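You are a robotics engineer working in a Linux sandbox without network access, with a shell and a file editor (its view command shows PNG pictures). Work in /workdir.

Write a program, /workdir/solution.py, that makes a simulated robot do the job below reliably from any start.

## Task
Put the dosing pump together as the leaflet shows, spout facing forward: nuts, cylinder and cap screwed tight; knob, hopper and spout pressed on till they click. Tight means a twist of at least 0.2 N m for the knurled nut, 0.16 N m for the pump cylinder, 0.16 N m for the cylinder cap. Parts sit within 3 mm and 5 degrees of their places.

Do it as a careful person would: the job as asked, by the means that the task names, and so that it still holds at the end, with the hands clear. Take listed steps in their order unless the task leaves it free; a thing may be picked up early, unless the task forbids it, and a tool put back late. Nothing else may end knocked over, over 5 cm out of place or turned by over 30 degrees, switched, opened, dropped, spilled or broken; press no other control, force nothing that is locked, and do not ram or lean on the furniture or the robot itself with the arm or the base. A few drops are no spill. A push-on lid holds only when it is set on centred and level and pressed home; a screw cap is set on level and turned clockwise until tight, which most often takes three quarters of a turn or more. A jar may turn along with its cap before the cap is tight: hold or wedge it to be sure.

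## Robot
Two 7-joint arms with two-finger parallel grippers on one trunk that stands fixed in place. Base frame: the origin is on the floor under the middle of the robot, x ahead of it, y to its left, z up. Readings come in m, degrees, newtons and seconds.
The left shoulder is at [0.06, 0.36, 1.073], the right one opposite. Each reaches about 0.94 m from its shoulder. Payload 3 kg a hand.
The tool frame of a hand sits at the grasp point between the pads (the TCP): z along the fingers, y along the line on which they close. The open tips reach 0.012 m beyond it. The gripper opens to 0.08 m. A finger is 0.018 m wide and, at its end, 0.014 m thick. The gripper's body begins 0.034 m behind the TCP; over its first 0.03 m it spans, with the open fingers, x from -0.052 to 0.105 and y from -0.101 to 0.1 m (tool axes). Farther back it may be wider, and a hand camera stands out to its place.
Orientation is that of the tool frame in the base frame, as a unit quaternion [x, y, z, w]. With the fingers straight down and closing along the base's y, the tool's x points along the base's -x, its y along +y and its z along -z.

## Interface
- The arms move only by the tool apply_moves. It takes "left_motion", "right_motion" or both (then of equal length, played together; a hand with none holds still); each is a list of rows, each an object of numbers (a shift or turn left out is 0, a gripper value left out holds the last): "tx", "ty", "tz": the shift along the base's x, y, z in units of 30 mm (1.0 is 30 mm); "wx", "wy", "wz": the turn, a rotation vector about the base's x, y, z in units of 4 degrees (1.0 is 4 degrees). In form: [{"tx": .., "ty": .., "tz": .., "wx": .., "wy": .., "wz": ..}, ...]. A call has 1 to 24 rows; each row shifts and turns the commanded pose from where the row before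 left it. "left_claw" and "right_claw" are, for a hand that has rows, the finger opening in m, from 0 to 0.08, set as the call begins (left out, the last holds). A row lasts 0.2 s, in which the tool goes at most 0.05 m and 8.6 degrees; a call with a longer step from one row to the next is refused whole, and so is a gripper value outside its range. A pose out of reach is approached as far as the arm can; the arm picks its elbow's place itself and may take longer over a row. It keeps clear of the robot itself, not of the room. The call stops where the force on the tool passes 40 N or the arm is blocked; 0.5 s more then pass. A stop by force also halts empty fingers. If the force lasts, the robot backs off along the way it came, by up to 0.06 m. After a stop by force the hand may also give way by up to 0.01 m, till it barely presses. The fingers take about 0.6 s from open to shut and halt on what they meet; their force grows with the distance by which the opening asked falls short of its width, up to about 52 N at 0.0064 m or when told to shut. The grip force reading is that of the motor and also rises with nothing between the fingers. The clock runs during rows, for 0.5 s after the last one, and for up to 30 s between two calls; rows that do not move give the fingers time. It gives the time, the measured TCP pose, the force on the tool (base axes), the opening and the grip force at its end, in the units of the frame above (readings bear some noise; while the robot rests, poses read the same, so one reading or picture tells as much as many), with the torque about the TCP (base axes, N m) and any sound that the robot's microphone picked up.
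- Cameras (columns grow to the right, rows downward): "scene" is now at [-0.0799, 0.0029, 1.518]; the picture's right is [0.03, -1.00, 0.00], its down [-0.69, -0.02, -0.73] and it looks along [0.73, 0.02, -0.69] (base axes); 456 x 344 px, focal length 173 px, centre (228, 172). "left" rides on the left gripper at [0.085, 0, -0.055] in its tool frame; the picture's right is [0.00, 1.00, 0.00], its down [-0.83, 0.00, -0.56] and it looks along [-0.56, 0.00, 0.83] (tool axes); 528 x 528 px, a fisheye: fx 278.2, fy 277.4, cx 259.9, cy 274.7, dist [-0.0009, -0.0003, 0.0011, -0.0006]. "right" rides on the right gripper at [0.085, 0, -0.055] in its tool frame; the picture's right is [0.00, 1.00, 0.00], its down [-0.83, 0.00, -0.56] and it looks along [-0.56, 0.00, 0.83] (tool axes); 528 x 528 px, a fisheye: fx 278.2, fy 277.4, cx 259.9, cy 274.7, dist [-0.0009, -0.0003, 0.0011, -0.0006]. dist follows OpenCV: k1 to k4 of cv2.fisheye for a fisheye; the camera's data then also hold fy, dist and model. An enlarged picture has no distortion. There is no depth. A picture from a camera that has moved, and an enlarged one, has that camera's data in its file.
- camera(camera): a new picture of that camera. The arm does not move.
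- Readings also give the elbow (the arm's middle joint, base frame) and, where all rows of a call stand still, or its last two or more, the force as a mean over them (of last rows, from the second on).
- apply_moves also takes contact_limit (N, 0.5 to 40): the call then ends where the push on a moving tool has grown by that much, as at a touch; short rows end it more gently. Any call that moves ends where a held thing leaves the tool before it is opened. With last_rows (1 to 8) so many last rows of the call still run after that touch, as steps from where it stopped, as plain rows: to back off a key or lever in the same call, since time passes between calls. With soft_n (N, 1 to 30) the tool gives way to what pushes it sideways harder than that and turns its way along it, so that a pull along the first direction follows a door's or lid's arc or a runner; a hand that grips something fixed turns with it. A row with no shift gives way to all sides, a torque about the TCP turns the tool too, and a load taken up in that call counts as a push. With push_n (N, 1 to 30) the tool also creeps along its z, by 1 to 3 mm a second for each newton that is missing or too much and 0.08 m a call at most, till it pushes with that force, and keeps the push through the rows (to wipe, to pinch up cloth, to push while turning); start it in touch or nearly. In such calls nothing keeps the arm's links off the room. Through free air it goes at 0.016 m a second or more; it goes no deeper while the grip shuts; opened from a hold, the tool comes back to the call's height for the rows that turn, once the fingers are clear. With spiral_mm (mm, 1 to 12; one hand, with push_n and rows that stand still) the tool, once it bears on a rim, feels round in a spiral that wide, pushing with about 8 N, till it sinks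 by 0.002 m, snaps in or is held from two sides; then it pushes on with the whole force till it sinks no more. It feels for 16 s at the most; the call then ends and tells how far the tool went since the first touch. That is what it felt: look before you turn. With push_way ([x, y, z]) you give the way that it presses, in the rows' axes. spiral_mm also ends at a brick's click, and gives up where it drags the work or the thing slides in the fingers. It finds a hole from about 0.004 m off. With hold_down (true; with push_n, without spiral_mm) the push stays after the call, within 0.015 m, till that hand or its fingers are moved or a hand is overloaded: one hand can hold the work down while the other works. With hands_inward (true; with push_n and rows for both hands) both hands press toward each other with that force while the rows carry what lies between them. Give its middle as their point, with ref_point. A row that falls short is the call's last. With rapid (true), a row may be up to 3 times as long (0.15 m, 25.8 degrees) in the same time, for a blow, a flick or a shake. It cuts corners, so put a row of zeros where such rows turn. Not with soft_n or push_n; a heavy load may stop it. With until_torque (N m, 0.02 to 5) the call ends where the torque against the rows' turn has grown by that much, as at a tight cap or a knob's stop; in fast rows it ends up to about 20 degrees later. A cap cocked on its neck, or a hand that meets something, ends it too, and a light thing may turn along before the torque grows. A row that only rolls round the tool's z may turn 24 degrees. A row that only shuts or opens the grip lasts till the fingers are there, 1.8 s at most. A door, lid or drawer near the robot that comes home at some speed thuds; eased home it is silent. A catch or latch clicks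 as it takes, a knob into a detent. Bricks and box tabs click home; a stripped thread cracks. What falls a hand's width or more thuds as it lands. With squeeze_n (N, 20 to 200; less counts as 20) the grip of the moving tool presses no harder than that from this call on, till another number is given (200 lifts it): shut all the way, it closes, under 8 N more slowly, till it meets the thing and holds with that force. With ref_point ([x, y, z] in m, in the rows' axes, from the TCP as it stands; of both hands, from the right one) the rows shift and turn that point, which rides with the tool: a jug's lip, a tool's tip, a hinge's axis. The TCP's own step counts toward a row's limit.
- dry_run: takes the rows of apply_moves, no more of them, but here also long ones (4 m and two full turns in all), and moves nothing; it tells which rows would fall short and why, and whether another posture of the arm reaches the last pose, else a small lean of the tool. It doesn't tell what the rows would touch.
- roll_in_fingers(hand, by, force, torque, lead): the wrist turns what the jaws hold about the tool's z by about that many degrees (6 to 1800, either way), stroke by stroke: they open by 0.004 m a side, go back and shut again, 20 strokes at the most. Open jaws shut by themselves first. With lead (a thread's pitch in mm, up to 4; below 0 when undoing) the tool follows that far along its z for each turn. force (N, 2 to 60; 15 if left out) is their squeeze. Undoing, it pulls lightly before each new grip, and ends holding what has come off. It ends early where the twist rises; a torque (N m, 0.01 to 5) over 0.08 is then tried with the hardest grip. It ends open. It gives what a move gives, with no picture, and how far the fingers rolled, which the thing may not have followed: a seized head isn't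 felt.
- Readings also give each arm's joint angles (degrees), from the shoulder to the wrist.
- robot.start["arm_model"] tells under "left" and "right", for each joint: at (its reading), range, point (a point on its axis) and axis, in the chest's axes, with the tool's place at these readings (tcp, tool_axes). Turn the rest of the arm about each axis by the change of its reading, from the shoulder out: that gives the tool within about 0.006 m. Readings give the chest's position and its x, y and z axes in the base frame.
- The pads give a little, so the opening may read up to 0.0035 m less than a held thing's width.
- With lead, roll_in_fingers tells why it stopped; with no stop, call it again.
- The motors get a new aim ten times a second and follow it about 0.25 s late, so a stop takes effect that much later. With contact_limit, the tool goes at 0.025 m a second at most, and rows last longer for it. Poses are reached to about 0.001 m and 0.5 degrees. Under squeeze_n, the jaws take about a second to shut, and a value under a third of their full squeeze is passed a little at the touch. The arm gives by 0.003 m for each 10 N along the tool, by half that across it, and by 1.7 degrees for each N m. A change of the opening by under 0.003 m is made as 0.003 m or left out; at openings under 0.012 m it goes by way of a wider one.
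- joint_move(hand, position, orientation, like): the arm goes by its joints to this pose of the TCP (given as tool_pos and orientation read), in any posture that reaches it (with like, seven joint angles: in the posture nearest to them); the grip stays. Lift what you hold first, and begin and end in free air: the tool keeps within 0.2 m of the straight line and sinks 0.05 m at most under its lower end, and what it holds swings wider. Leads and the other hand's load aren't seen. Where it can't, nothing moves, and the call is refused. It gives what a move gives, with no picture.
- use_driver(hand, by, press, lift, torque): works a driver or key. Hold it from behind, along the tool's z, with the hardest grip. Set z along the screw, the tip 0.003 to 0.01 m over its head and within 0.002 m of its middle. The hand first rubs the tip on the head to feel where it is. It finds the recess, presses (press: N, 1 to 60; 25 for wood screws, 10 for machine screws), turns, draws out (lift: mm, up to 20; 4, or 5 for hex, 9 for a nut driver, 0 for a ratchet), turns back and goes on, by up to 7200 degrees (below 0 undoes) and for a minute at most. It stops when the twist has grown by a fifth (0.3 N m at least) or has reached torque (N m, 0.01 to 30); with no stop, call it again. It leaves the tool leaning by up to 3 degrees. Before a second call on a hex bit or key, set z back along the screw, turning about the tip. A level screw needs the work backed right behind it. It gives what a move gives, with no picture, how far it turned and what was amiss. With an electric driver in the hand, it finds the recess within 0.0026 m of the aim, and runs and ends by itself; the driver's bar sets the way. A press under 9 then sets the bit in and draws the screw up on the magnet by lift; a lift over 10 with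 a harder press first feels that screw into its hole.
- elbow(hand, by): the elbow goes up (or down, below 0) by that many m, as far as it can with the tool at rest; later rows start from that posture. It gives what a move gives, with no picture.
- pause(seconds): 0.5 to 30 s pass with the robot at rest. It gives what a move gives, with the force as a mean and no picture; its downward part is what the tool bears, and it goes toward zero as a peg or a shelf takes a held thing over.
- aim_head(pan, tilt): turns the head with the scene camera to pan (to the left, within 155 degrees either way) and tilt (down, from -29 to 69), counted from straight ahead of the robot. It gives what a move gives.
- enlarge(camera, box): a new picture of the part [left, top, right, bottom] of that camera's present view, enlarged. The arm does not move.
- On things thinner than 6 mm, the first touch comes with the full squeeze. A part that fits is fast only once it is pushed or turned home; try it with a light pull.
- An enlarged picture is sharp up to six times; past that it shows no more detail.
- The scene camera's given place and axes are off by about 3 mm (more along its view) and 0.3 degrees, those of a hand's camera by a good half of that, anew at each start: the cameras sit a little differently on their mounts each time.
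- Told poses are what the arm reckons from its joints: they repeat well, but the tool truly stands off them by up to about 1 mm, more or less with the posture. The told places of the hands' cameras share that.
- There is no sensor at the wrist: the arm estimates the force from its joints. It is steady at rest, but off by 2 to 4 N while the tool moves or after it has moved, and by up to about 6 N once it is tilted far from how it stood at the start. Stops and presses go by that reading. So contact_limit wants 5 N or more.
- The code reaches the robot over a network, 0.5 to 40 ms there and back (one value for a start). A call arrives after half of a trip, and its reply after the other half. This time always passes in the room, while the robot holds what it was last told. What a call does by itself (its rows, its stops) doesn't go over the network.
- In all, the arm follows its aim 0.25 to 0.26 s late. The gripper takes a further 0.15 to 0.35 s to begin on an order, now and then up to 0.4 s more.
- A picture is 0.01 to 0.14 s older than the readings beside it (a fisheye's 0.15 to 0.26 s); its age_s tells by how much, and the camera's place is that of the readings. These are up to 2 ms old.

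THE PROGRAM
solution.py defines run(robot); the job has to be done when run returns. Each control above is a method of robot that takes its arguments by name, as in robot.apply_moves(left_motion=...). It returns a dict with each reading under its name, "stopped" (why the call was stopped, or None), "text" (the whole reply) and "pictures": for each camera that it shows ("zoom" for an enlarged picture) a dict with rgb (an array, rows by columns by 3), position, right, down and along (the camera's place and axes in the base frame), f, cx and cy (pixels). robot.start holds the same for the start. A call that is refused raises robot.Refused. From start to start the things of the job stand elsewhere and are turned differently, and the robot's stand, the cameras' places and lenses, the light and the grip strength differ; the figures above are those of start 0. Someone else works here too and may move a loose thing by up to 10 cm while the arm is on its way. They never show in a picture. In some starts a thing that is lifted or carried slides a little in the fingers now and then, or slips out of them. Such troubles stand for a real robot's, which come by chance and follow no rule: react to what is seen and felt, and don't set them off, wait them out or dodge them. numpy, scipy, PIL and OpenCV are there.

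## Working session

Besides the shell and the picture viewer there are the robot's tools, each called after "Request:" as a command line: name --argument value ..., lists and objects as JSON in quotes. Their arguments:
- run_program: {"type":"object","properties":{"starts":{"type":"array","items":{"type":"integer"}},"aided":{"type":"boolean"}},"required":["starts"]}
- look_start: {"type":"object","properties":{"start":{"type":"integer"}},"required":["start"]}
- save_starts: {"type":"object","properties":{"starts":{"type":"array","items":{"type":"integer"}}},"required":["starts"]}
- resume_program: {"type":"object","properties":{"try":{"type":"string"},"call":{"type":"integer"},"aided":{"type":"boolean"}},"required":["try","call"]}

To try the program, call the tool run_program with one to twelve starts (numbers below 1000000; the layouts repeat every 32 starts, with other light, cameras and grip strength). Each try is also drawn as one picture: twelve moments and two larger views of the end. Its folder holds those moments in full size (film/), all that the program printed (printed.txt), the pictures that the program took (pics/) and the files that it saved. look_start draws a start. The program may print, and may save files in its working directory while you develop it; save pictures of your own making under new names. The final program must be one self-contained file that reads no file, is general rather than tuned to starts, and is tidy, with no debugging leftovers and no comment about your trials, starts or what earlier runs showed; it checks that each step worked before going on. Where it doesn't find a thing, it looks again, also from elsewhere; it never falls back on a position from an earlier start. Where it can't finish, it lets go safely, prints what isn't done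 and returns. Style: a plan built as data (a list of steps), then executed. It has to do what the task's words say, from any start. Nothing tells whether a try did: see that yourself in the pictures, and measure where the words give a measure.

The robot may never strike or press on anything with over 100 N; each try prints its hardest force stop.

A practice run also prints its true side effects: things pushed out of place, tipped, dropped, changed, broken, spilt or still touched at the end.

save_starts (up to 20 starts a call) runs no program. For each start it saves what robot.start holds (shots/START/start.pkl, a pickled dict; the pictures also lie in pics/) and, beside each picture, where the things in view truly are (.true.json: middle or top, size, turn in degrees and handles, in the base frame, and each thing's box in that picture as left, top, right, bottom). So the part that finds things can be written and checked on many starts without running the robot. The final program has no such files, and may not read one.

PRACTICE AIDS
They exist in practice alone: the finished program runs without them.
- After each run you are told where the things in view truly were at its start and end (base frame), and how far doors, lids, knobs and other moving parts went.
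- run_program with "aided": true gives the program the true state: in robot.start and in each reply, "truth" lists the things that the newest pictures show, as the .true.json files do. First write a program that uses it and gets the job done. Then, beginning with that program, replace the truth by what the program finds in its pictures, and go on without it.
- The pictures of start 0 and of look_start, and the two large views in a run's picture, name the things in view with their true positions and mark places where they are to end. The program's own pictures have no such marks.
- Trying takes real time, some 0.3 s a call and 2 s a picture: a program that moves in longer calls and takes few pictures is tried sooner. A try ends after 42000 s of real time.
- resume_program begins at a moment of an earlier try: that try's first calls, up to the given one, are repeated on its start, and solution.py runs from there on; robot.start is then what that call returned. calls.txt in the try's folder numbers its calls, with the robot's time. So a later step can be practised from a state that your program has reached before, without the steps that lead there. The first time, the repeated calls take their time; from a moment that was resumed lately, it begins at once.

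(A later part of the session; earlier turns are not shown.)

Request:
run_program --starts '[243,300,301,302,303,304,305,306,307,308,309,310]' --aided true

```text
start 243: the program ran to its end; ended at 798 s after 427 calls; force stops 0; side effects: none; picture: runs/064_start243/film.png
truly, at the start (base frame, m): pump stand middle [0.732, 0.087, 0.78], turned 140.0 degrees; valve block middle [0.685, 0.485, 0.76], turned -2.0 degrees; pump gasket middle [0.682, 0.404, 0.758], turned -2.0 degrees; valve cover middle [0.679, 0.323, 0.755], turned -2.0 degrees; valve seat middle [0.73, -0.139, 0.757], turned -101.0 degrees; valve ball middle [0.665, -0.126, 0.753], turned -101.0 degrees; valve seat middle [0.715, -0.213, 0.757], turned -101.0 degrees; valve ball middle [0.65, -0.2, 0.753], turned -101.0 degrees; pump piston middle [0.844, -0.239, 0.795], turned -101.0 degrees; knurled nut middle [0.635, -0.275, 0.754], turned -101.0 degrees; knurled nut middle [0.7, -0.288, 0.754], turned -101.0 degrees; pump cylinder middle [0.859, -0.165, 0.783], turned -101.0 degrees; cylinder cap middle [0.794, -0.152, 0.753], turned -101.0 degrees; piston knob middle [0.779, -0.226, 0.756], turned -101.0 degrees; pump hopper middle [0.829, -0.314, 0.791], turned -101.0 degrees; pump spout middle [0.757, -0.314, 0.767], turned -11.0 degrees
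truly, at the end (base frame, m): pump stand middle [0.66, 0.024, 0.78], turned 160.0 degrees; valve block middle [0.661, 0.024, 0.769], turned -20.0 degrees; pump gasket middle [0.661, 0.024, 0.785], turned -20.0 degrees; valve cover middle [0.661, 0.024, 0.797], turned 160.0 degrees; valve seat middle [0.713, 0.006, 0.778], turned -90.0 degrees; valve ball middle [0.609, 0.043, 0.78], turned -91.0 degrees; valve seat middle [0.609, 0.043, 0.778], turned -74.0 degrees; valve ball middle [0.713, 0.006, 0.78], turned -91.0 degrees; pump piston middle [0.661, 0.025, 0.862], turned -75.0 degrees; knurled nut middle [0.748, -0.007, 0.816], turned -96.0 degrees; knurled nut middle [0.573, 0.056, 0.816], turned -97.0 degrees; pump cylinder middle [0.661, 0.024, 0.835], turned -75.0 degrees; cylinder cap middle [0.661, 0.024, 0.872], turned -87.0 degrees; piston knob middle [0.661, 0.025, 0.915], turned -76.0 degrees; pump hopper middle [0.713, 0.006, 0.843], turned -32.0 degrees; pump spout middle [0.615, 0.062, 0.819], turned 162.0 degrees
Setback in setting the hopper in on the IN side, pressing it on: stopped in row 3 (right hand): the held thing left the tool; the 
Done: setting the spout in on the OUT side, turning it to face forward, pressing it on

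start 300: the program ran to its end; ended at 1078 s after 497 calls; force stops 0; side effects: none; picture: runs/064_start300/film.png
truly, at the start (base frame, m): pump stand middle [0.749, 0.144, 0.78], turned 62.0 degrees; valve block middle [0.724, 0.527, 0.76], turned 4.0 degrees; pump gasket middle [0.73, 0.446, 0.758], turned 4.0 degrees; valve cover middle [0.736, 0.365, 0.755], turned 4.0 degrees; valve seat middle [0.688, -0.086, 0.757], turned -88.0 degrees; valve ball middle [0.622, -0.088, 0.753], turned -88.0 degrees; valve seat middle [0.691, -0.162, 0.757], turned -88.0 degrees; valve ball middle [0.625, -0.164, 0.753], turned -88.0 degrees; pump piston middle [0.823, -0.158, 0.795], turned -88.0 degrees; knurled nut middle [0.627, -0.24, 0.754], turned -88.0 degrees; knurled nut middle [0.693, -0.238, 0.754], turned -88.0 degrees; pump cylinder middle [0.82, -0.082, 0.783], turned -88.0 degrees; cylinder cap middle [0.754, -0.084, 0.753], turned -88.0 degrees; piston knob middle [0.757, -0.16, 0.756], turned -88.0 degrees; pump hopper middle [0.825, -0.234, 0.791], turned -88.0 degrees; pump spout middle [0.755, -0.251, 0.767], turned 2.0 degrees
truly, at the end (base frame, m): pump stand middle [0.648, 0.128, 0.78], turned 128.0 degrees; valve block middle [0.647, 0.127, 0.769], turned -52.0 degrees; pump gasket middle [0.648, 0.128, 0.785], turned -52.0 degrees; valve cover middle [0.648, 0.128, 0.797], turned 129.0 degrees; valve seat middle [0.681, 0.085, 0.778], turned -79.0 degrees; valve ball middle [0.613, 0.171, 0.78], turned -64.0 degrees; valve seat middle [0.613, 0.171, 0.778], turned -64.0 degrees; valve ball middle [0.682, 0.085, 0.78], turned -64.0 degrees; pump piston middle [0.648, 0.128, 0.862], turned -57.0 degrees; knurled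 nut middle [0.706, 0.055, 0.816], turned -90.0 degrees; knurled nut middle [0.59, 0.2, 0.816], turned 98.0 degrees; pump cylinder middle [0.648, 0.128, 0.835], turned -65.0 degrees; cylinder cap middle [0.648, 0.128, 0.872], turned -64.0 degrees; piston knob middle [0.648, 0.128, 0.915], turned -65.0 degrees; pump hopper middle [0.682, 0.085, 0.843], turned -65.0 degrees; pump spout middle [0.63, 0.183, 0.819], turned 127.0 degrees
Setback in setting the nut in on the OUT side, screwing it tight: stopped in row 4 (right hand): the held thing left the tool; the
Setback in setting the piston in: the piston didn't go in
Done: setting the spout in on the OUT side, turning it to face forward, pressing it on

start 301: the program ran to its end; ended at 870 s after 454 calls; force stops 0; side effects: none; picture: runs/064_start301/film.png
truly, at the start (base frame, m): pump stand middle [0.717, 0.01, 0.78], turned -22.0 degrees; valve block middle [0.79, 0.4, 0.76], turned -6.0 degrees; pump gasket middle [0.781, 0.319, 0.758], turned -6.0 degrees; valve cover middle [0.773, 0.239, 0.755], turned -6.0 degrees; valve seat middle [0.777, -0.223, 0.757], turned -108.0 degrees; valve ball middle [0.714, -0.202, 0.753], turned -108.0 degrees; valve seat middle [0.753, -0.295, 0.757], turned -108.0 degrees; valve ball middle [0.691, -0.274, 0.753], turned -108.0 degrees; pump piston middle [0.879, -0.336, 0.795], turned -108.0 degrees; knurled nut middle [0.667, -0.346, 0.754], turned -108.0 degrees; knurled nut middle [0.73, -0.367, 0.754], turned -108.0 degrees; pump cylinder middle [0.903, -0.264, 0.783], turned -108.0 degrees; cylinder cap middle [0.84, -0.243, 0.753], turned -108.0 degrees; piston knob middle [0.816, -0.315, 0.756], turned -108.0 degrees; pump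 hopper middle [0.855, -0.408, 0.791], turned -108.0 degrees; pump spout middle [0.783, -0.4, 0.767], turned -18.0 degrees
truly, at the end (base frame, m): pump stand middle [0.689, 0.043, 0.78], turned -50.0 degrees; valve block middle [0.689, 0.043, 0.769], turned -50.0 degrees; pump gasket middle [0.689, 0.043, 0.785], turned -50.0 degrees; valve cover middle [0.689, 0.043, 0.797], turned -50.0 degrees; valve seat middle [0.654, 0.085, 0.778], turned -86.0 degrees; valve ball middle [0.653, 0.085, 0.78], turned -80.0 degrees; valve seat middle [0.724, 0.001, 0.778], turned -80.0 degrees; valve ball middle [0.724, 0.001, 0.78], turned -82.0 degrees; pump piston middle [0.689, 0.043, 0.862], turned -82.0 degrees; knurled nut middle [0.629, 0.114, 0.816], turned -90.0 degrees; knurled nut middle [0.749, -0.028, 0.816], turned -107.0 degrees; pump cylinder middle [0.689, 0.043, 0.835], turned -82.0 degrees; cylinder cap middle [0.689, 0.043, 0.872], turned -80.0 degrees; piston knob middle [0.689, 0.043, 0.915], turned -84.0 degrees; pump hopper middle [0.653, 0.085, 0.843], turned -68.0 degrees; pump spout middle [0.708, -0.011, 0.819], turned -52.0 degrees
Setback in setting the cap in, screwing it tight: the cap is not where it was
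Setback in setting the cap in, screwing it tight: stopped in row 3 (right hand): the held thing left the tool; the commanded pose 
Done: setting the spout in on the OUT side, turning it to face forward, pressing it on

start 302: the program ran to its end; ended at 896 s after 490 calls; force stops 0; side effects: none; picture: runs/064_start302/film.png
truly, at the start (base frame, m): pump stand middle [0.765, 0.162, 0.78], turned -173.0 degrees; valve block middle [0.748, 0.511, 0.76], turned -16.0 degrees; pump gasket middle [0.725, 0.433, 0.758], turned -16.0 degrees; valve cover middle [0.702, 0.355, 0.755], turned -16.0 degrees; valve seat middle [0.695, -0.139, 0.757], turned -80.0 degrees; valve ball middle [0.63, -0.151, 0.753], turned -80.0 degrees; valve seat middle [0.708, -0.214, 0.757], turned -80.0 degrees; valve ball middle [0.644, -0.226, 0.753], turned -80.0 degrees; pump piston middle [0.838, -0.19, 0.795], turned -80.0 degrees; knurled nut middle [0.657, -0.301, 0.754], turned -80.0 degrees; knurled nut middle [0.722, -0.289, 0.754], turned -80.0 degrees; pump cylinder middle [0.825, -0.115, 0.783], turned -80.0 degrees; cylinder cap middle [0.76, -0.127, 0.753], turned -80.0 degrees; piston knob middle [0.773, -0.202, 0.756], turned -80.0 degrees; pump hopper middle [0.852, -0.265, 0.791], turned -80.0 degrees; pump spout middle [0.785, -0.292, 0.767], turned 10.0 degrees
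truly, at the end (base frame, m): pump stand middle [0.66, 0.042, 0.78], turned 161.0 degrees; valve block middle [0.66, 0.042, 0.769], turned -19.0 degrees; pump gasket middle [0.661, 0.041, 0.785], turned -19.0 degrees; valve cover middle [0.661, 0.042, 0.797], turned 161.0 degrees; valve seat middle [0.608, 0.06, 0.778], turned -53.0 degrees; valve ball middle [0.712, 0.023, 0.78], turned -69.0 degrees; valve seat middle [0.712, 0.023, 0.778], turned -68.0 degrees; valve ball middle [0.609, 0.059, 0.78], turned -53.0 degrees; pump piston middle [0.661, 0.041, 0.862], turned -53.0 degrees; knurled nut middle [0.748, 0.012, 0.816], turned -75.0 degrees; knurled nut middle [0.573, 0.073, 0.816], turned -63.0 degrees; pump cylinder middle [0.661, 0.042, 0.835], turned -69.0 degrees; cylinder cap middle [0.661, 0.042, 0.872], turned -69.0 degrees; piston knob middle [0.661, 0.041, 0.915], turned -53.0 degrees; pump hopper middle [0.713, 0.023, 0.843], turned -38.0 degrees; pump spout middle [0.616, 0.079, 0.819], turned 160.0 degrees
Setback in setting the gasket in: the gasket didn't go in
Setback in setting the cover in: the cover didn't go in
Done: setting the spout in on the OUT side, turning it to face forward, pressing it on

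start 303: the program ran to its end; ended at 831 s after 430 calls; force stops 0; side effects: none; picture: runs/064_start303/film.png
truly, at the start (base frame, m): pump stand middle [0.724, 0.072, 0.78], turned 154.0 degrees; valve block middle [0.762, 0.438, 0.76], turned -3.0 degrees; pump gasket middle [0.757, 0.357, 0.758], turned -3.0 degrees; valve cover middle [0.753, 0.276, 0.755], turned -3.0 degrees; valve seat middle [0.711, -0.212, 0.757], turned -94.0 degrees; valve ball middle [0.645, -0.208, 0.753], turned -94.0 degrees; valve seat middle [0.706, -0.288, 0.757], turned -94.0 degrees; valve ball middle [0.64, -0.284, 0.753], turned -94.0 degrees; pump piston middle [0.837, -0.297, 0.795], turned -94.0 degrees; knurled nut middle [0.635, -0.36, 0.754], turned -94.0 degrees; knurled nut middle [0.701, -0.364, 0.754], turned -94.0 degrees; pump cylinder middle [0.843, -0.221, 0.783], turned -94.0 degrees; cylinder cap middle [0.777, -0.217, 0.753], turned -94.0 degrees; piston knob middle [0.772, -0.293, 0.756], turned -94.0 degrees; pump hopper middle [0.832, -0.373, 0.791], turned -94.0 degrees; pump spout middle [0.76, -0.383, 0.767], turned -4.0 degrees
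truly, at the end (base frame, m): pump stand middle [0.659, 0.036, 0.78], turned 160.0 degrees; valve block middle [0.66, 0.036, 0.769], turned -21.0 degrees; pump gasket middle [0.66, 0.036, 0.785], turned -21.0 degrees; valve cover middle [0.66, 0.035, 0.797], turned 159.0 degrees; valve seat middle [0.711, 0.016, 0.778], turned -85.0 degrees; valve ball middle [0.711, 0.017, 0.78], turned -83.0 degrees; valve seat middle [0.608, 0.055, 0.778], turned -68.0 degrees; valve ball middle [0.608, 0.055, 0.78], turned -70.0 degrees; pump piston middle [0.661, 0.035, 0.862], turned -72.0 degrees; knurled nut middle [0.747, 0.003, 0.816], turned -90.0 degrees; knurled nut middle [0.572, 0.068, 0.816], turned -80.0 degrees; pump cylinder middle [0.66, 0.035, 0.835], turned -69.0 degrees; cylinder cap middle [0.66, 0.035, 0.872], turned -68.0 degrees; piston knob middle [0.661, 0.035, 0.915], turned -70.0 degrees; pump hopper middle [0.712, 0.016, 0.843], turned -54.0 degrees; pump spout middle [0.616, 0.074, 0.819], turned 158.0 degrees
Done: setting the spout in on the OUT side, turning it to face forward, pressing it on

start 304: the program ran to its end; ended at 911 s after 440 calls; force stops 0; side effects: none; picture: runs/064_start304/film.png
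truly, at the start (base frame, m): pump stand middle [0.795, 0.03, 0.78], turned 24.0 degrees; valve block middle [0.784, 0.427, 0.76], turned 4.0 degrees; pump gasket middle [0.79, 0.347, 0.758], turned 4.0 degrees; valve cover middle [0.796, 0.266, 0.755], turned 4.0 degrees; valve seat middle [0.737, -0.185, 0.757], turned -76.0 degrees; valve ball middle [0.673, -0.201, 0.753], turned -76.0 degrees; valve seat middle [0.756, -0.259, 0.757], turned -76.0 degrees; valve ball middle [0.692, -0.275, 0.753], turned -76.0 degrees; pump piston middle [0.884, -0.227, 0.795], turned -76.0 degrees; knurled nut middle [0.71, -0.349, 0.754], turned -76.0 degrees; knurled nut middle [0.774, -0.333, 0.754], turned -76.0 degrees; pump cylinder middle [0.866, -0.154, 0.783], turned -76.0 degrees; cylinder cap middle [0.801, -0.17, 0.753], turned -76.0 degrees; piston knob middle [0.82, -0.243, 0.756], turned -76.0 degrees; pump hopper middle [0.902, -0.301, 0.791], turned -76.0 degrees; pump spout middle [0.837, -0.333, 0.767], turned 14.0 degrees
truly, at the end (base frame, m): pump stand middle [0.688, 0.07, 0.78], turned -53.0 degrees; valve block middle [0.689, 0.07, 0.769], turned -53.0 degrees; pump gasket middle [0.688, 0.07, 0.785], turned -53.0 degrees; valve cover middle [0.689, 0.07, 0.797], turned -53.0 degrees; valve seat middle [0.656, 0.114, 0.778], turned -54.0 degrees; valve ball middle [0.656, 0.114, 0.78], turned -58.0 degrees; valve seat middle [0.722, 0.026, 0.778], turned -53.0 degrees; valve ball middle [0.721, 0.025, 0.78], turned -54.0 degrees; pump piston middle [0.689, 0.07, 0.862], turned -57.0 degrees; knurled nut middle [0.632, 0.144, 0.816], turned -59.0 degrees; knurled nut middle [0.744, -0.005, 0.816], turned -78.0 degrees; pump cylinder middle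 [0.689, 0.07, 0.835], turned -54.0 degrees; cylinder cap middle [0.689, 0.07, 0.872], turned -56.0 degrees; piston knob middle [0.689, 0.07, 0.915], turned -54.0 degrees; pump hopper middle [0.656, 0.114, 0.843], turned -66.0 degrees; pump spout middle [0.705, 0.014, 0.819], turned -55.0 degrees
Done: setting the spout in on the OUT side, turning it to face forward, pressing it on

start 305: the program ran to its end; ended at 812 s after 438 calls; force stops 0; side effects: none; picture: runs/064_start305/film.png
truly, at the start (base frame, m): pump stand middle [0.681, 0.011, 0.78], turned -27.0 degrees; valve block middle [0.753, 0.433, 0.76], turned -21.0 degrees; pump gasket middle [0.725, 0.357, 0.758], turned -21.0 degrees; valve cover middle [0.696, 0.281, 0.755], turned -21.0 degrees; valve seat middle [0.677, -0.203, 0.757], turned -91.0 degrees; valve ball middle [0.611, -0.202, 0.753], turned -91.0 degrees; valve seat middle [0.675, -0.279, 0.757], turned -91.0 degrees; valve ball middle [0.609, -0.278, 0.753], turned -91.0 degrees; pump piston middle [0.807, -0.282, 0.795], turned -91.0 degrees; knurled nut middle [0.608, -0.354, 0.754], turned -91.0 degrees; knurled nut middle [0.674, -0.355, 0.754], turned -91.0 degrees; pump cylinder middle [0.809, -0.206, 0.783], turned -91.0 degrees; cylinder cap middle [0.743, -0.205, 0.753], turned -91.0 degrees; piston knob middle [0.741, -0.281, 0.756], turned -91.0 degrees; pump hopper middle [0.806, -0.358, 0.791], turned -91.0 degrees; pump spout middle [0.735, -0.371, 0.767], turned -1.0 degrees
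truly, at the end (base frame, m): pump stand middle [0.681, 0.011, 0.78], turned -27.0 degrees; valve block middle [0.681, 0.012, 0.769], turned -27.0 degrees; pump gasket middle [0.682, 0.011, 0.785], turned -28.0 degrees; valve cover middle [0.682, 0.011, 0.797], turned -28.0 degrees; valve seat middle [0.73, -0.013, 0.778], turned -71.0 degrees; valve ball middle [0.73, -0.013, 0.78], turned -74.0 degrees; valve seat middle [0.632, 0.037, 0.778], turned -57.0 degrees; valve ball middle [0.632, 0.037, 0.78], turned -58.0 degrees; pump piston middle [0.682, 0.011, 0.862], turned -59.0 degrees; knurled nut middle [0.598, 0.054, 0.816], turned -81.0 degrees; knurled nut middle [0.764, -0.032, 0.816], turned -100.0 degrees; pump cylinder middle [0.682, 0.011, 0.835], turned -74.0 degrees; cylinder cap middle [0.682, 0.011, 0.872], turned -74.0 degrees; piston knob middle [0.682, 0.011, 0.915], turned -80.0 degrees; pump hopper middle [0.633, 0.037, 0.843], turned -59.0 degrees; pump spout middle [0.721, -0.033, 0.819], turned -27.0 degrees
Setback in setting the knob in, pressing it on: the knob is not where it was
Done: setting the spout in on the OUT side, turning it to face forward, pressing it on

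start 306: the program ran to its end; ended at 816 s after 437 calls; force stops 0; side effects: none; picture: runs/064_start306/film.png
truly, at the start (base frame, m): pump stand middle [0.746, 0.103, 0.78], turned 14.0 degrees; valve block middle [0.731, 0.508, 0.76], turned 1.0 degrees; pump gasket middle [0.733, 0.427, 0.758], turned 1.0 degrees; valve cover middle [0.735, 0.346, 0.755], turned 1.0 degrees; valve seat middle [0.692, -0.155, 0.757], turned -78.0 degrees; valve ball middle [0.628, -0.169, 0.753], turned -78.0 degrees; valve seat middle [0.709, -0.229, 0.757], turned -78.0 degrees; valve ball middle [0.644, -0.244, 0.753], turned -78.0 degrees; pump piston middle [0.838, -0.201, 0.795], turned -78.0 degrees; knurled nut middle [0.661, -0.318, 0.754], turned -78.0 degrees; knurled nut middle [0.725, -0.303, 0.754], turned -78.0 degrees; pump cylinder middle [0.821, -0.127, 0.783], turned -78.0 degrees; cylinder cap middle [0.757, -0.141, 0.753], turned -78.0 degrees; piston knob middle [0.773, -0.215, 0.756], turned -78.0 degrees; pump hopper middle [0.854, -0.275, 0.791], turned -78.0 degrees; pump spout middle [0.788, -0.305, 0.767], turned 12.0 degrees
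truly, at the end (base frame, m): pump stand middle [0.662, 0.045, 0.78], turned -36.0 degrees; valve block middle [0.662, 0.046, 0.769], turned -36.0 degrees; pump gasket middle [0.663, 0.045, 0.785], turned -36.0 degrees; valve cover middle [0.663, 0.045, 0.797], turned -36.0 degrees; valve seat middle [0.618, 0.078, 0.778], turned -50.0 degrees; valve ball middle [0.706, 0.014, 0.78], turned -67.0 degrees; valve seat middle [0.706, 0.013, 0.778], turned -54.0 degrees; valve ball middle [0.618, 0.079, 0.78], turned -53.0 degrees; pump piston middle [0.663, 0.046, 0.862], turned -54.0 degrees; knurled nut middle [0.587, 0.1, 0.816], turned -59.0 degrees; knurled nut middle [0.737, -0.01, 0.816], turned -79.0 degrees; pump cylinder middle [0.663, 0.045, 0.835], turned -54.0 degrees; cylinder cap middle [0.663, 0.045, 0.872], turned -51.0 degrees; piston knob middle [0.663, 0.046, 0.915], turned -53.0 degrees; pump hopper middle [0.619, 0.078, 0.843], turned -38.0 degrees; pump spout middle [0.695, -0.003, 0.819], turned -38.0 degrees
Done: setting the spout in on the OUT side, turning it to face forward, pressing it on

start 307: the program ran to its end; ended at 755 s after 422 calls; force stops 0; side effects: none; picture: runs/064_start307/film.png
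truly, at the start (base frame, m): pump stand middle [0.732, 0.087, 0.78], turned 140.0 degrees; valve block middle [0.685, 0.484, 0.76], turned -2.0 degrees; pump gasket middle [0.682, 0.403, 0.758], turned -2.0 degrees; valve cover middle [0.679, 0.322, 0.755], turned -2.0 degrees; valve seat middle [0.73, -0.139, 0.757], turned -101.0 degrees; valve ball middle [0.665, -0.126, 0.753], turned -101.0 degrees; valve seat middle [0.715, -0.214, 0.757], turned -101.0 degrees; valve ball middle [0.65, -0.201, 0.753], turned -101.0 degrees; pump piston middle [0.844, -0.24, 0.795], turned -101.0 degrees; knurled nut middle [0.635, -0.275, 0.754], turned -101.0 degrees; knurled nut middle [0.7, -0.288, 0.754], turned -101.0 degrees; pump cylinder middle [0.859, -0.165, 0.783], turned -101.0 degrees; cylinder cap middle [0.794, -0.152, 0.753], turned -101.0 degrees; piston knob middle [0.779, -0.227, 0.756], turned -101.0 degrees; pump hopper middle [0.829, -0.314, 0.791], turned -101.0 degrees; pump spout middle [0.757, -0.315, 0.767], turned -11.0 degrees
truly, at the end (base frame, m): pump stand middle [0.66, 0.024, 0.78], turned 161.0 degrees; valve block middle [0.659, 0.025, 0.769], turned -20.0 degrees; pump gasket middle [0.66, 0.024, 0.785], turned -19.0 degrees; valve cover middle [0.66, 0.025, 0.797], turned 161.0 degrees; valve seat middle [0.711, 0.007, 0.778], turned -100.0 degrees; valve ball middle [0.608, 0.042, 0.78], turned -91.0 degrees; valve seat middle [0.608, 0.043, 0.778], turned -76.0 degrees; valve ball middle [0.712, 0.007, 0.78], turned -92.0 degrees; pump piston middle [0.66, 0.025, 0.862], turned -76.0 degrees; knurled nut middle [0.748, -0.006, 0.816], turned -100.0 degrees; knurled nut middle [0.572, 0.055, 0.816], turned -100.0 degrees;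 pump cylinder middle [0.66, 0.025, 0.835], turned -76.0 degrees; cylinder cap middle [0.66, 0.025, 0.872], turned -91.0 degrees; piston knob middle [0.66, 0.025, 0.915], turned -76.0 degrees; pump hopper middle [0.712, 0.007, 0.843], turned -76.0 degrees; pump spout middle [0.614, 0.063, 0.819], turned 163.0 degrees
Done: setting the spout in on the OUT side, turning it to face forward, pressing it on

start 308: the program ran to its end; ended at 765 s after 419 calls; force stops 0; side effects: none; picture: runs/064_start308/film.png
truly, at the start (base frame, m): pump stand middle [0.771, 0.122, 0.78], turned 27.0 degrees; valve block middle [0.764, 0.469, 0.76], turned -4.0 degrees; pump gasket middle [0.759, 0.388, 0.758], turned -4.0 degrees; valve cover middle [0.754, 0.308, 0.755], turned -4.0 degrees; valve seat middle [0.736, -0.16, 0.757], turned -98.0 degrees; valve ball middle [0.67, -0.15, 0.753], turned -98.0 degrees; valve seat middle [0.725, -0.235, 0.757], turned -98.0 degrees; valve ball middle [0.659, -0.225, 0.753], turned -98.0 degrees; pump piston middle [0.855, -0.254, 0.795], turned -98.0 degrees; knurled nut middle [0.648, -0.3, 0.754], turned -98.0 degrees; knurled nut middle [0.714, -0.31, 0.754], turned -98.0 degrees; pump cylinder middle [0.866, -0.179, 0.783], turned -98.0 degrees; cylinder cap middle [0.801, -0.169, 0.753], turned -98.0 degrees; piston knob middle [0.79, -0.244, 0.756], turned -98.0 degrees; pump hopper middle [0.844, -0.329, 0.791], turned -98.0 degrees; pump spout middle [0.772, -0.334, 0.767], turned -8.0 degrees
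truly, at the end (base frame, m): pump stand middle [0.665, 0.028, 0.78], turned -23.0 degrees; valve block middle [0.666, 0.028, 0.769], turned -23.0 degrees; pump gasket middle [0.665, 0.029, 0.785], turned -23.0 degrees; valve cover middle [0.666, 0.028, 0.797], turned -23.0 degrees; valve seat middle [0.616, 0.05, 0.778], turned -76.0 degrees; valve ball middle [0.616, 0.05, 0.78], turned -76.0 degrees; valve seat middle [0.716, 0.007, 0.778], turned -82.0 degrees; valve ball middle [0.716, 0.006, 0.78], turned -78.0 degrees; pump piston middle [0.667, 0.028, 0.862], turned -75.0 degrees; knurled nut middle [0.58, 0.065, 0.816], turned -86.0 degrees; knurled nut middle [0.751, -0.009, 0.816], turned -101.0 degrees; pump cylinder middle [0.666, 0.028, 0.835], turned -77.0 degrees; cylinder cap middle [0.666, 0.028, 0.872], turned -76.0 degrees; piston knob middle [0.667, 0.028, 0.915], turned -76.0 degrees; pump hopper middle [0.616, 0.05, 0.843], turned -60.0 degrees; pump spout middle [0.708, -0.012, 0.819], turned -26.0 degrees
Done: setting the spout in on the OUT side, turning it to face forward, pressing it on

start 309: the program ran to its end; ended at 915 s after 463 calls; force stops 0; side effects: none; picture: runs/064_start309/film.png
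truly, at the start (base frame, m): pump stand middle [0.736, 0.161, 0.78], turned 142.0 degrees; valve block middle [0.735, 0.554, 0.76], turned 10.0 degrees; pump gasket middle [0.749, 0.474, 0.758], turned 10.0 degrees; valve cover middle [0.763, 0.394, 0.755], turned 10.0 degrees; valve seat middle [0.739, -0.082, 0.757], turned -109.0 degrees; valve ball middle [0.676, -0.061, 0.753], turned -109.0 degrees; valve seat middle [0.715, -0.154, 0.757], turned -109.0 degrees; valve ball middle [0.652, -0.133, 0.753], turned -109.0 degrees; pump piston middle [0.84, -0.196, 0.795], turned -109.0 degrees; knurled nut middle [0.628, -0.205, 0.754], turned -109.0 degrees; knurled nut middle [0.69, -0.226, 0.754], turned -109.0 degrees; pump cylinder middle [0.864, -0.124, 0.783], turned -109.0 degrees; cylinder cap middle [0.801, -0.103, 0.753], turned -109.0 degrees; piston knob middle [0.777, -0.175, 0.756], turned -109.0 degrees; pump hopper middle [0.815, -0.268, 0.791], turned -109.0 degrees; pump spout middle [0.743, -0.259, 0.767], turned -19.0 degrees
truly, at the end (base frame, m): pump stand middle [0.647, 0.135, 0.78], turned 132.0 degrees; valve block middle [0.648, 0.135, 0.769], turned -48.0 degrees; pump gasket middle [0.648, 0.135, 0.785], turned -48.0 degrees; valve cover middle [0.648, 0.135, 0.797], turned 132.0 degrees; valve seat middle [0.685, 0.094, 0.778], turned -95.0 degrees; valve ball middle [0.686, 0.094, 0.78], turned -96.0 degrees; valve seat middle [0.612, 0.175, 0.778], turned -82.0 degrees; valve ball middle [0.612, 0.175, 0.78], turned -82.0 degrees; pump piston middle [0.648, 0.135, 0.862], turned -147.0 degrees; knurled nut middle [0.71, 0.066, 0.816], turned -124.0 degrees; knurled nut middle [0.585, 0.203, 0.816], turned -93.0 degrees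; pump cylinder middle [0.648, 0.135, 0.835], turned -82.0 degrees; cylinder cap middle [0.648, 0.135, 0.872], turned -84.0 degrees; piston knob middle [0.648, 0.135, 0.915], turned -82.0 degrees; pump hopper middle [0.685, 0.094, 0.843], turned -29.0 degrees; pump spout middle [0.626, 0.189, 0.819], turned 134.0 degrees
Setback in setting the cover in: stopped in row 3 (left hand): the held thing left the tool; the commanded pose is now the measure
Setback in setting the piston in: stopped in row 4 (right hand): the held thing left the tool; the commanded pose is now the measu
Setback in setting the hopper in on the IN side, pressing it on: the hopper is not where it was
Done: setting the spout in on the OUT side, turning it to face forward, pressing it on

start 310: the program ran to its end; ended at 917 s after 439 calls; force stops 0; side effects: none; picture: runs/064_start310/film.png
truly, at the start (base frame, m): pump stand middle [0.768, -0.028, 0.78], turned 158.0 degrees; valve block middle [0.736, 0.388, 0.76], turned 9.0 degrees; pump gasket middle [0.748, 0.308, 0.758], turned 9.0 degrees; valve cover middle [0.76, 0.228, 0.755], turned 9.0 degrees; valve seat middle [0.697, -0.209, 0.757], turned -88.0 degrees; valve ball middle [0.631, -0.211, 0.753], turned -88.0 degrees; valve seat middle [0.7, -0.285, 0.757], turned -88.0 degrees; valve ball middle [0.634, -0.287, 0.753], turned -88.0 degrees; pump piston middle [0.832, -0.279, 0.795], turned -88.0 degrees; knurled nut middle [0.637, -0.363, 0.754], turned -88.0 degrees; knurled nut middle [0.703, -0.361, 0.754], turned -88.0 degrees; pump cylinder middle [0.829, -0.203, 0.783], turned -88.0 degrees; cylinder cap middle [0.763, -0.206, 0.753], turned -88.0 degrees; piston knob middle [0.766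, -0.282, 0.756], turned -88.0 degrees; pump hopper middle [0.835, -0.355, 0.791], turned -88.0 degrees; pump spout middle [0.764, -0.373, 0.767], turned 2.0 degrees
truly, at the end (base frame, m): pump stand middle [0.675, -0.014, 0.78], turned 167.0 degrees; valve block middle [0.675, -0.013, 0.769], turned -13.0 degrees; pump gasket middle [0.674, -0.013, 0.785], turned -13.0 degrees; valve cover middle [0.676, -0.014, 0.797], turned 167.0 degrees; valve seat middle [0.622, -0.001, 0.778], turned -71.0 degrees; valve ball middle [0.622, -0.001, 0.78], turned -71.0 degrees; valve seat middle [0.728, -0.026, 0.778], turned -69.0 degrees; valve ball middle [0.728, -0.026, 0.78], turned -63.0 degrees; pump piston middle [0.675, -0.015, 0.862], turned -71.0 degrees; knurled nut middle [0.765, -0.035, 0.816], turned -85.0 degrees; knurled nut middle [0.584, 0.008, 0.816], turned -80.0 degrees; pump cylinder middle [0.676, -0.014, 0.835], turned -67.0 degrees; cylinder cap middle [0.676, -0.014, 0.872], turned -66.0 degrees; piston knob middle [0.675, -0.015, 0.915], turned -69.0 degrees; pump hopper middle [0.729, -0.027, 0.843], turned -56.0 degrees; pump spout middle [0.627, 0.018, 0.819], turned 165.0 degrees
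Setback in setting the cylinder in, screwing it tight: stopped in row 3 (right hand): the held thing left the tool; the commanded 
Done: setting the spout in on the OUT side, turning it to face forward, pressing it on
```

```bash
cd /workdir; for f in p1_vision p2_arm p3_job; do cp dev/$f.py bak/${f%%_*}_064.py; done; for r in runs/064_start* runs/063_start* runs/056_start*; do echo -n "${r:5} "; sed -n '/=== step 16/,$p' $r/log.txt | grep "fit spout" | tail -n +3 | sed -E 's/.*sup ([0-9.]+).* yaw ([-0-9.]+) tilt [0-9.]+ shift.*yaw ([-0-9.]+) tilt.*/\2(\3)/' | tr '\n' ' '; sed -n '/=== step 16/,$p' $r/log.txt | grep "fit stand" | tail -1 | sed -E 's/.* yaw ([-0-9.]+) tilt [0-9.]+ shift.*yaw ([-0-9.]+) tilt.*/ stand \1(\2)/'; done | cut -c1-150; grep -n "def aim_nozzle" -A26 dev/p1_vision.py
```

```text
064_start243 161.8(-0.2) 162.1(0.1)  stand 160.4(0.4)
064_start300 130.9(0.9) 128.7(1.7) 127.1(0.1)  stand 128.8(0.8)
064_start301 -50.8(1.2) -50.9(1.1)  stand -49.9(0.1)
064_start302 157.5(-0.5) 159.6(-0.4) 160.0(-0.0)  stand 160.5(-0.5)
064_start303 157.5(-0.5) 157.5(-0.5)  stand 159.8(-0.2)
064_start304 -49.6(1.4) -53.8(1.2) -53.7(1.3)  stand -53.5(-0.5)
064_start305 -28.1(1.9) -24.0(2.0) -26.3(1.7) -26.1(0.9)  stand -27.6(-0.6)
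064_start306 -36.1(1.9) -37.3(0.7)  stand -36.7(-0.7)
064_start307 157.9(-0.1) 157.2(-4.8) 156.2(-2.8) 162.7(-0.3)  stand 160.9(-0.1)
064_start308 -24.8(1.2) -25.0(1.0)  stand -23.5(-0.5)
064_start309 134.5(0.5) 135.0(1.0)  stand 132.6(0.6)
064_start310 164.6(-0.4) 165.1(0.1)  stand 166.4(-0.6)
063_start224 59.6(1.6) 59.5(1.5)  stand 59.6(0.6)
063_start226 -144.7(1.3) -140.1(1.9) -140.6(1.4)  stand -143.3(-0.3)
063_start239 -167.8(1.2) -162.9(1.1) -163.8(0.2)  stand -166.1(-0.1)
063_start243 063_start260 134.5(1.5) 132.8(-0.2)  stand 133.7(-0.3)
063_start261 145.3(-0.7) 145.6(-0.4)  stand 146.6(0.6)
063_start278 157.9(-0.1) 160.3(-0.7) 161.1(0.1)  stand 161.1(0.1)
063_start279 -56.4(0.6) -58.3(-1.3)  stand -55.3(0.7)
063_start291 -34.7(1.3) -35.1(0.9)  stand -34.3(-0.3)
063_start295 -51.5(1.5) -49.4(1.6) -49.7(1.3)  stand -49.3(-0.3)
063_start298 76.6(1.6) 76.5(1.5)  stand 76.9(-0.1)
063_start81 -27.5(1.5)  stand -27.6(-0.6)
056_start101 146.5(1.5) 144.4(-0.6)  stand 146.8(0.8)
056_start104 128.3(1.3) 128.4(0.4)  stand 126.3(0.3)
056_start110 153.9(-0.1) 156.0(-0.0) 155.6(-0.4)  stand 155.2(0.2)
056_start80 -45.4(0.6) -51.0(1.0) -52.8(-0.8)  stand -51.0(0.0)
056_start81 056_start82 -38.2(0.8) -38.1(0.9)  stand -37.3(-0.3)
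056_start83 -170.3(1.7) -166.4(1.6) -166.6(1.4)  stand -168.3(-0.3)
056_start84 -26.0(2.0) -24.0(1.0) -26.5(-1.5)  stand -23.7(0.3)
056_start85 134.4(1.4) 134.3(1.3)  stand 132.5(0.5)
056_start86 157.2(-0.8) 160.4(-0.6) 161.1(0.1)  stand 160.2(0.2)
056_start87 -61.2(0.8) -63.3(-1.3)  stand -60.6(-0.6)
056_start95 -57.4(1.6) -58.5(0.5)  stand -56.5(-0.5)
696:def aim_nozzle(picture, model, seen, within=180):
697-    """The sighting, turned by so many degrees at most till its nozzle lies on a streak of the picture."""
698-    tube = lattice(0, np.linspace(-14, -38, 13), 34.4)
699-
700-    def streak(pose):
701-        spots = moved(pose, tube[in_sight(picture, model, pose, tube + 4 * MM * UP)])
702-        if len(spots) < 4:
703-            return 0.0
704-        across = np.cross(pose[:3, 1], spots[0] - picture.eye)
705-        lines = spots[:, None] + np.outer(np.linspace(-4.5, 4.5, 19) * MM, across / np.linalg.norm(across))
706-        steps = np.abs(np.median(np.diff(picture.sample(picture.project(lines)).mean(-1)), 0))
707-        return len(spots) * np.sqrt(steps[:9].sum() * steps[9:].sum())
708-
709-    if not model.nozzle or seen.support < 0.15:
710-        return seen
711-    poses = sorted((seen.pose @ upright((0, 0, 0), yaw) for yaw in np.arange(-within, within, 2.5)), key=streak)
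712-    spread = (MM, MM, 0.03 * MM, 0.02, 0.02, 1.5)
713-    return best((fit([picture], model, pose, spread, 0) for pose in poses[-6:]), "evidence")
714-
715-
716-def detect(picture, model, area, floor, yaws=None, count=3):
717-    """The sightings of a model that stands upright within area, on the height floor(place)."""
718-    if yaws is None or not model.length:
719-        yaws = np.arange(0, model.period if model.length else 1, 4.0)
720-    found = []
721-    for guess in upright_guesses(picture, model, area, floor(np.mean(area, 1)), yaws, count):
722-        guess[2, 3] = floor(place_of(guess))
```

```bash
cd /workdir; cat tools/tight.py | head -20; python3 tools/tight.py 064 | cut -c1-220
```

```text
# turn of each screwed part against the stand, beyond whole turns, from its release to the check
import sys,re,glob,pickle,numpy as np
for run in sorted(glob.glob(f'/workdir/runs/{sys.argv[1]}*')):
    step=None; pics={}
    for l in open(run+'/log.txt'):
        m=re.search(r'=== step (\d+)',l)
        if m: step=int(m[1]); screwing=False
        if 'until_torque' in l or 'roll_' in l: screwing=True
        m=re.search(r'picture (\d+)',l)
        if m and step in (9,10,11,13):
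            if not screwing: pics[step]=[int(m[1])]
            else: pics[step].append(int(m[1]))
    out=run[-7:]
    for step,ns in pics.items():
        vals=[]
        for n in ns:
            d=pickle.load(open(f'{run}/v/{n:03d}.pkl','rb')); T=d['truth']; S=d['state']['stand']
            u={9:-.093,10:.093}.get(step,0); at=S[:2,3]+u*S[:2,0]
            k={9:'nut',10:'nut',11:'pump cylinder',13:'cap'}[step]
            t=min((t for t in T if k in t['name']),key=lambda t:np.hypot(*(t['centre'][:2]-at)),default=None); s=[t for t in T if 'stand' in t['name']]
tart243 | 9: 20 | 10: 25 | 11: -1 | 13: -2
tart300 | 9: 23 | 10: 24 | 11: 1 | 13: 0
tart301 | 9: 22 | 10: 24 | 11: -1 | 13: -2
tart302 | 9: 23 | 10: 24 | 11: -1 | 13: 0
tart303 | 9: 24 | 10: 26 | 11: -1 | 13: 1
tart304 | 9: 21 | 10: 23 | 11: -2 | 13: 2
tart305 | 9: 22 | 10: 25 | 11: 2 | 13: 1
tart306 | 9: 21 | 10: 25 | 11: -1 | 13: 0
tart307 | 9: 23 | 10: 25 | 11: 0 | 13: 1
tart308 | 9: 23 | 10: 25 | 11: 0 | 13: 0
tart309 | 9: 27 | 10: 27 | 11: -5 | 13: 2
tart310 | 9: 21 | 10: 28 | 11: 0 | 13: 0
```

```bash
cd /workdir && ls && wc -l dev/p1_vision.py dev/p2_arm.py dev/p3_job.py && python3 tools/lint.py 120; cat tools/mk.sh; for i in 1 2 3; do cmp dev/p${i}_*.py bak/p${i}_064.py; done
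```

```text
bak
data
dev
pics
runs
shots
solution.py
start0
tools
   823 dev/p1_vision.py
   362 dev/p2_arm.py
  1175 dev/p3_job.py
  2360 total
unused local edges eye
unused local edges eye
dev/p1_vision.py 824 long: 0 []
dev/p2_arm.py 363 long: 0 []
dev/p3_job.py 1176 long: 0 []
#!/bin/bash
# mk.sh files... -> solution.py
cat "$@" > /workdir/solution.pycmp: invalid --ignore-initial value ‘bak/p1_064.py’
cmp: Try 'cmp --help' for more information.
cmp: invalid --ignore-initial value ‘bak/p2_064.py’
cmp: Try 'cmp --help' for more information.
```

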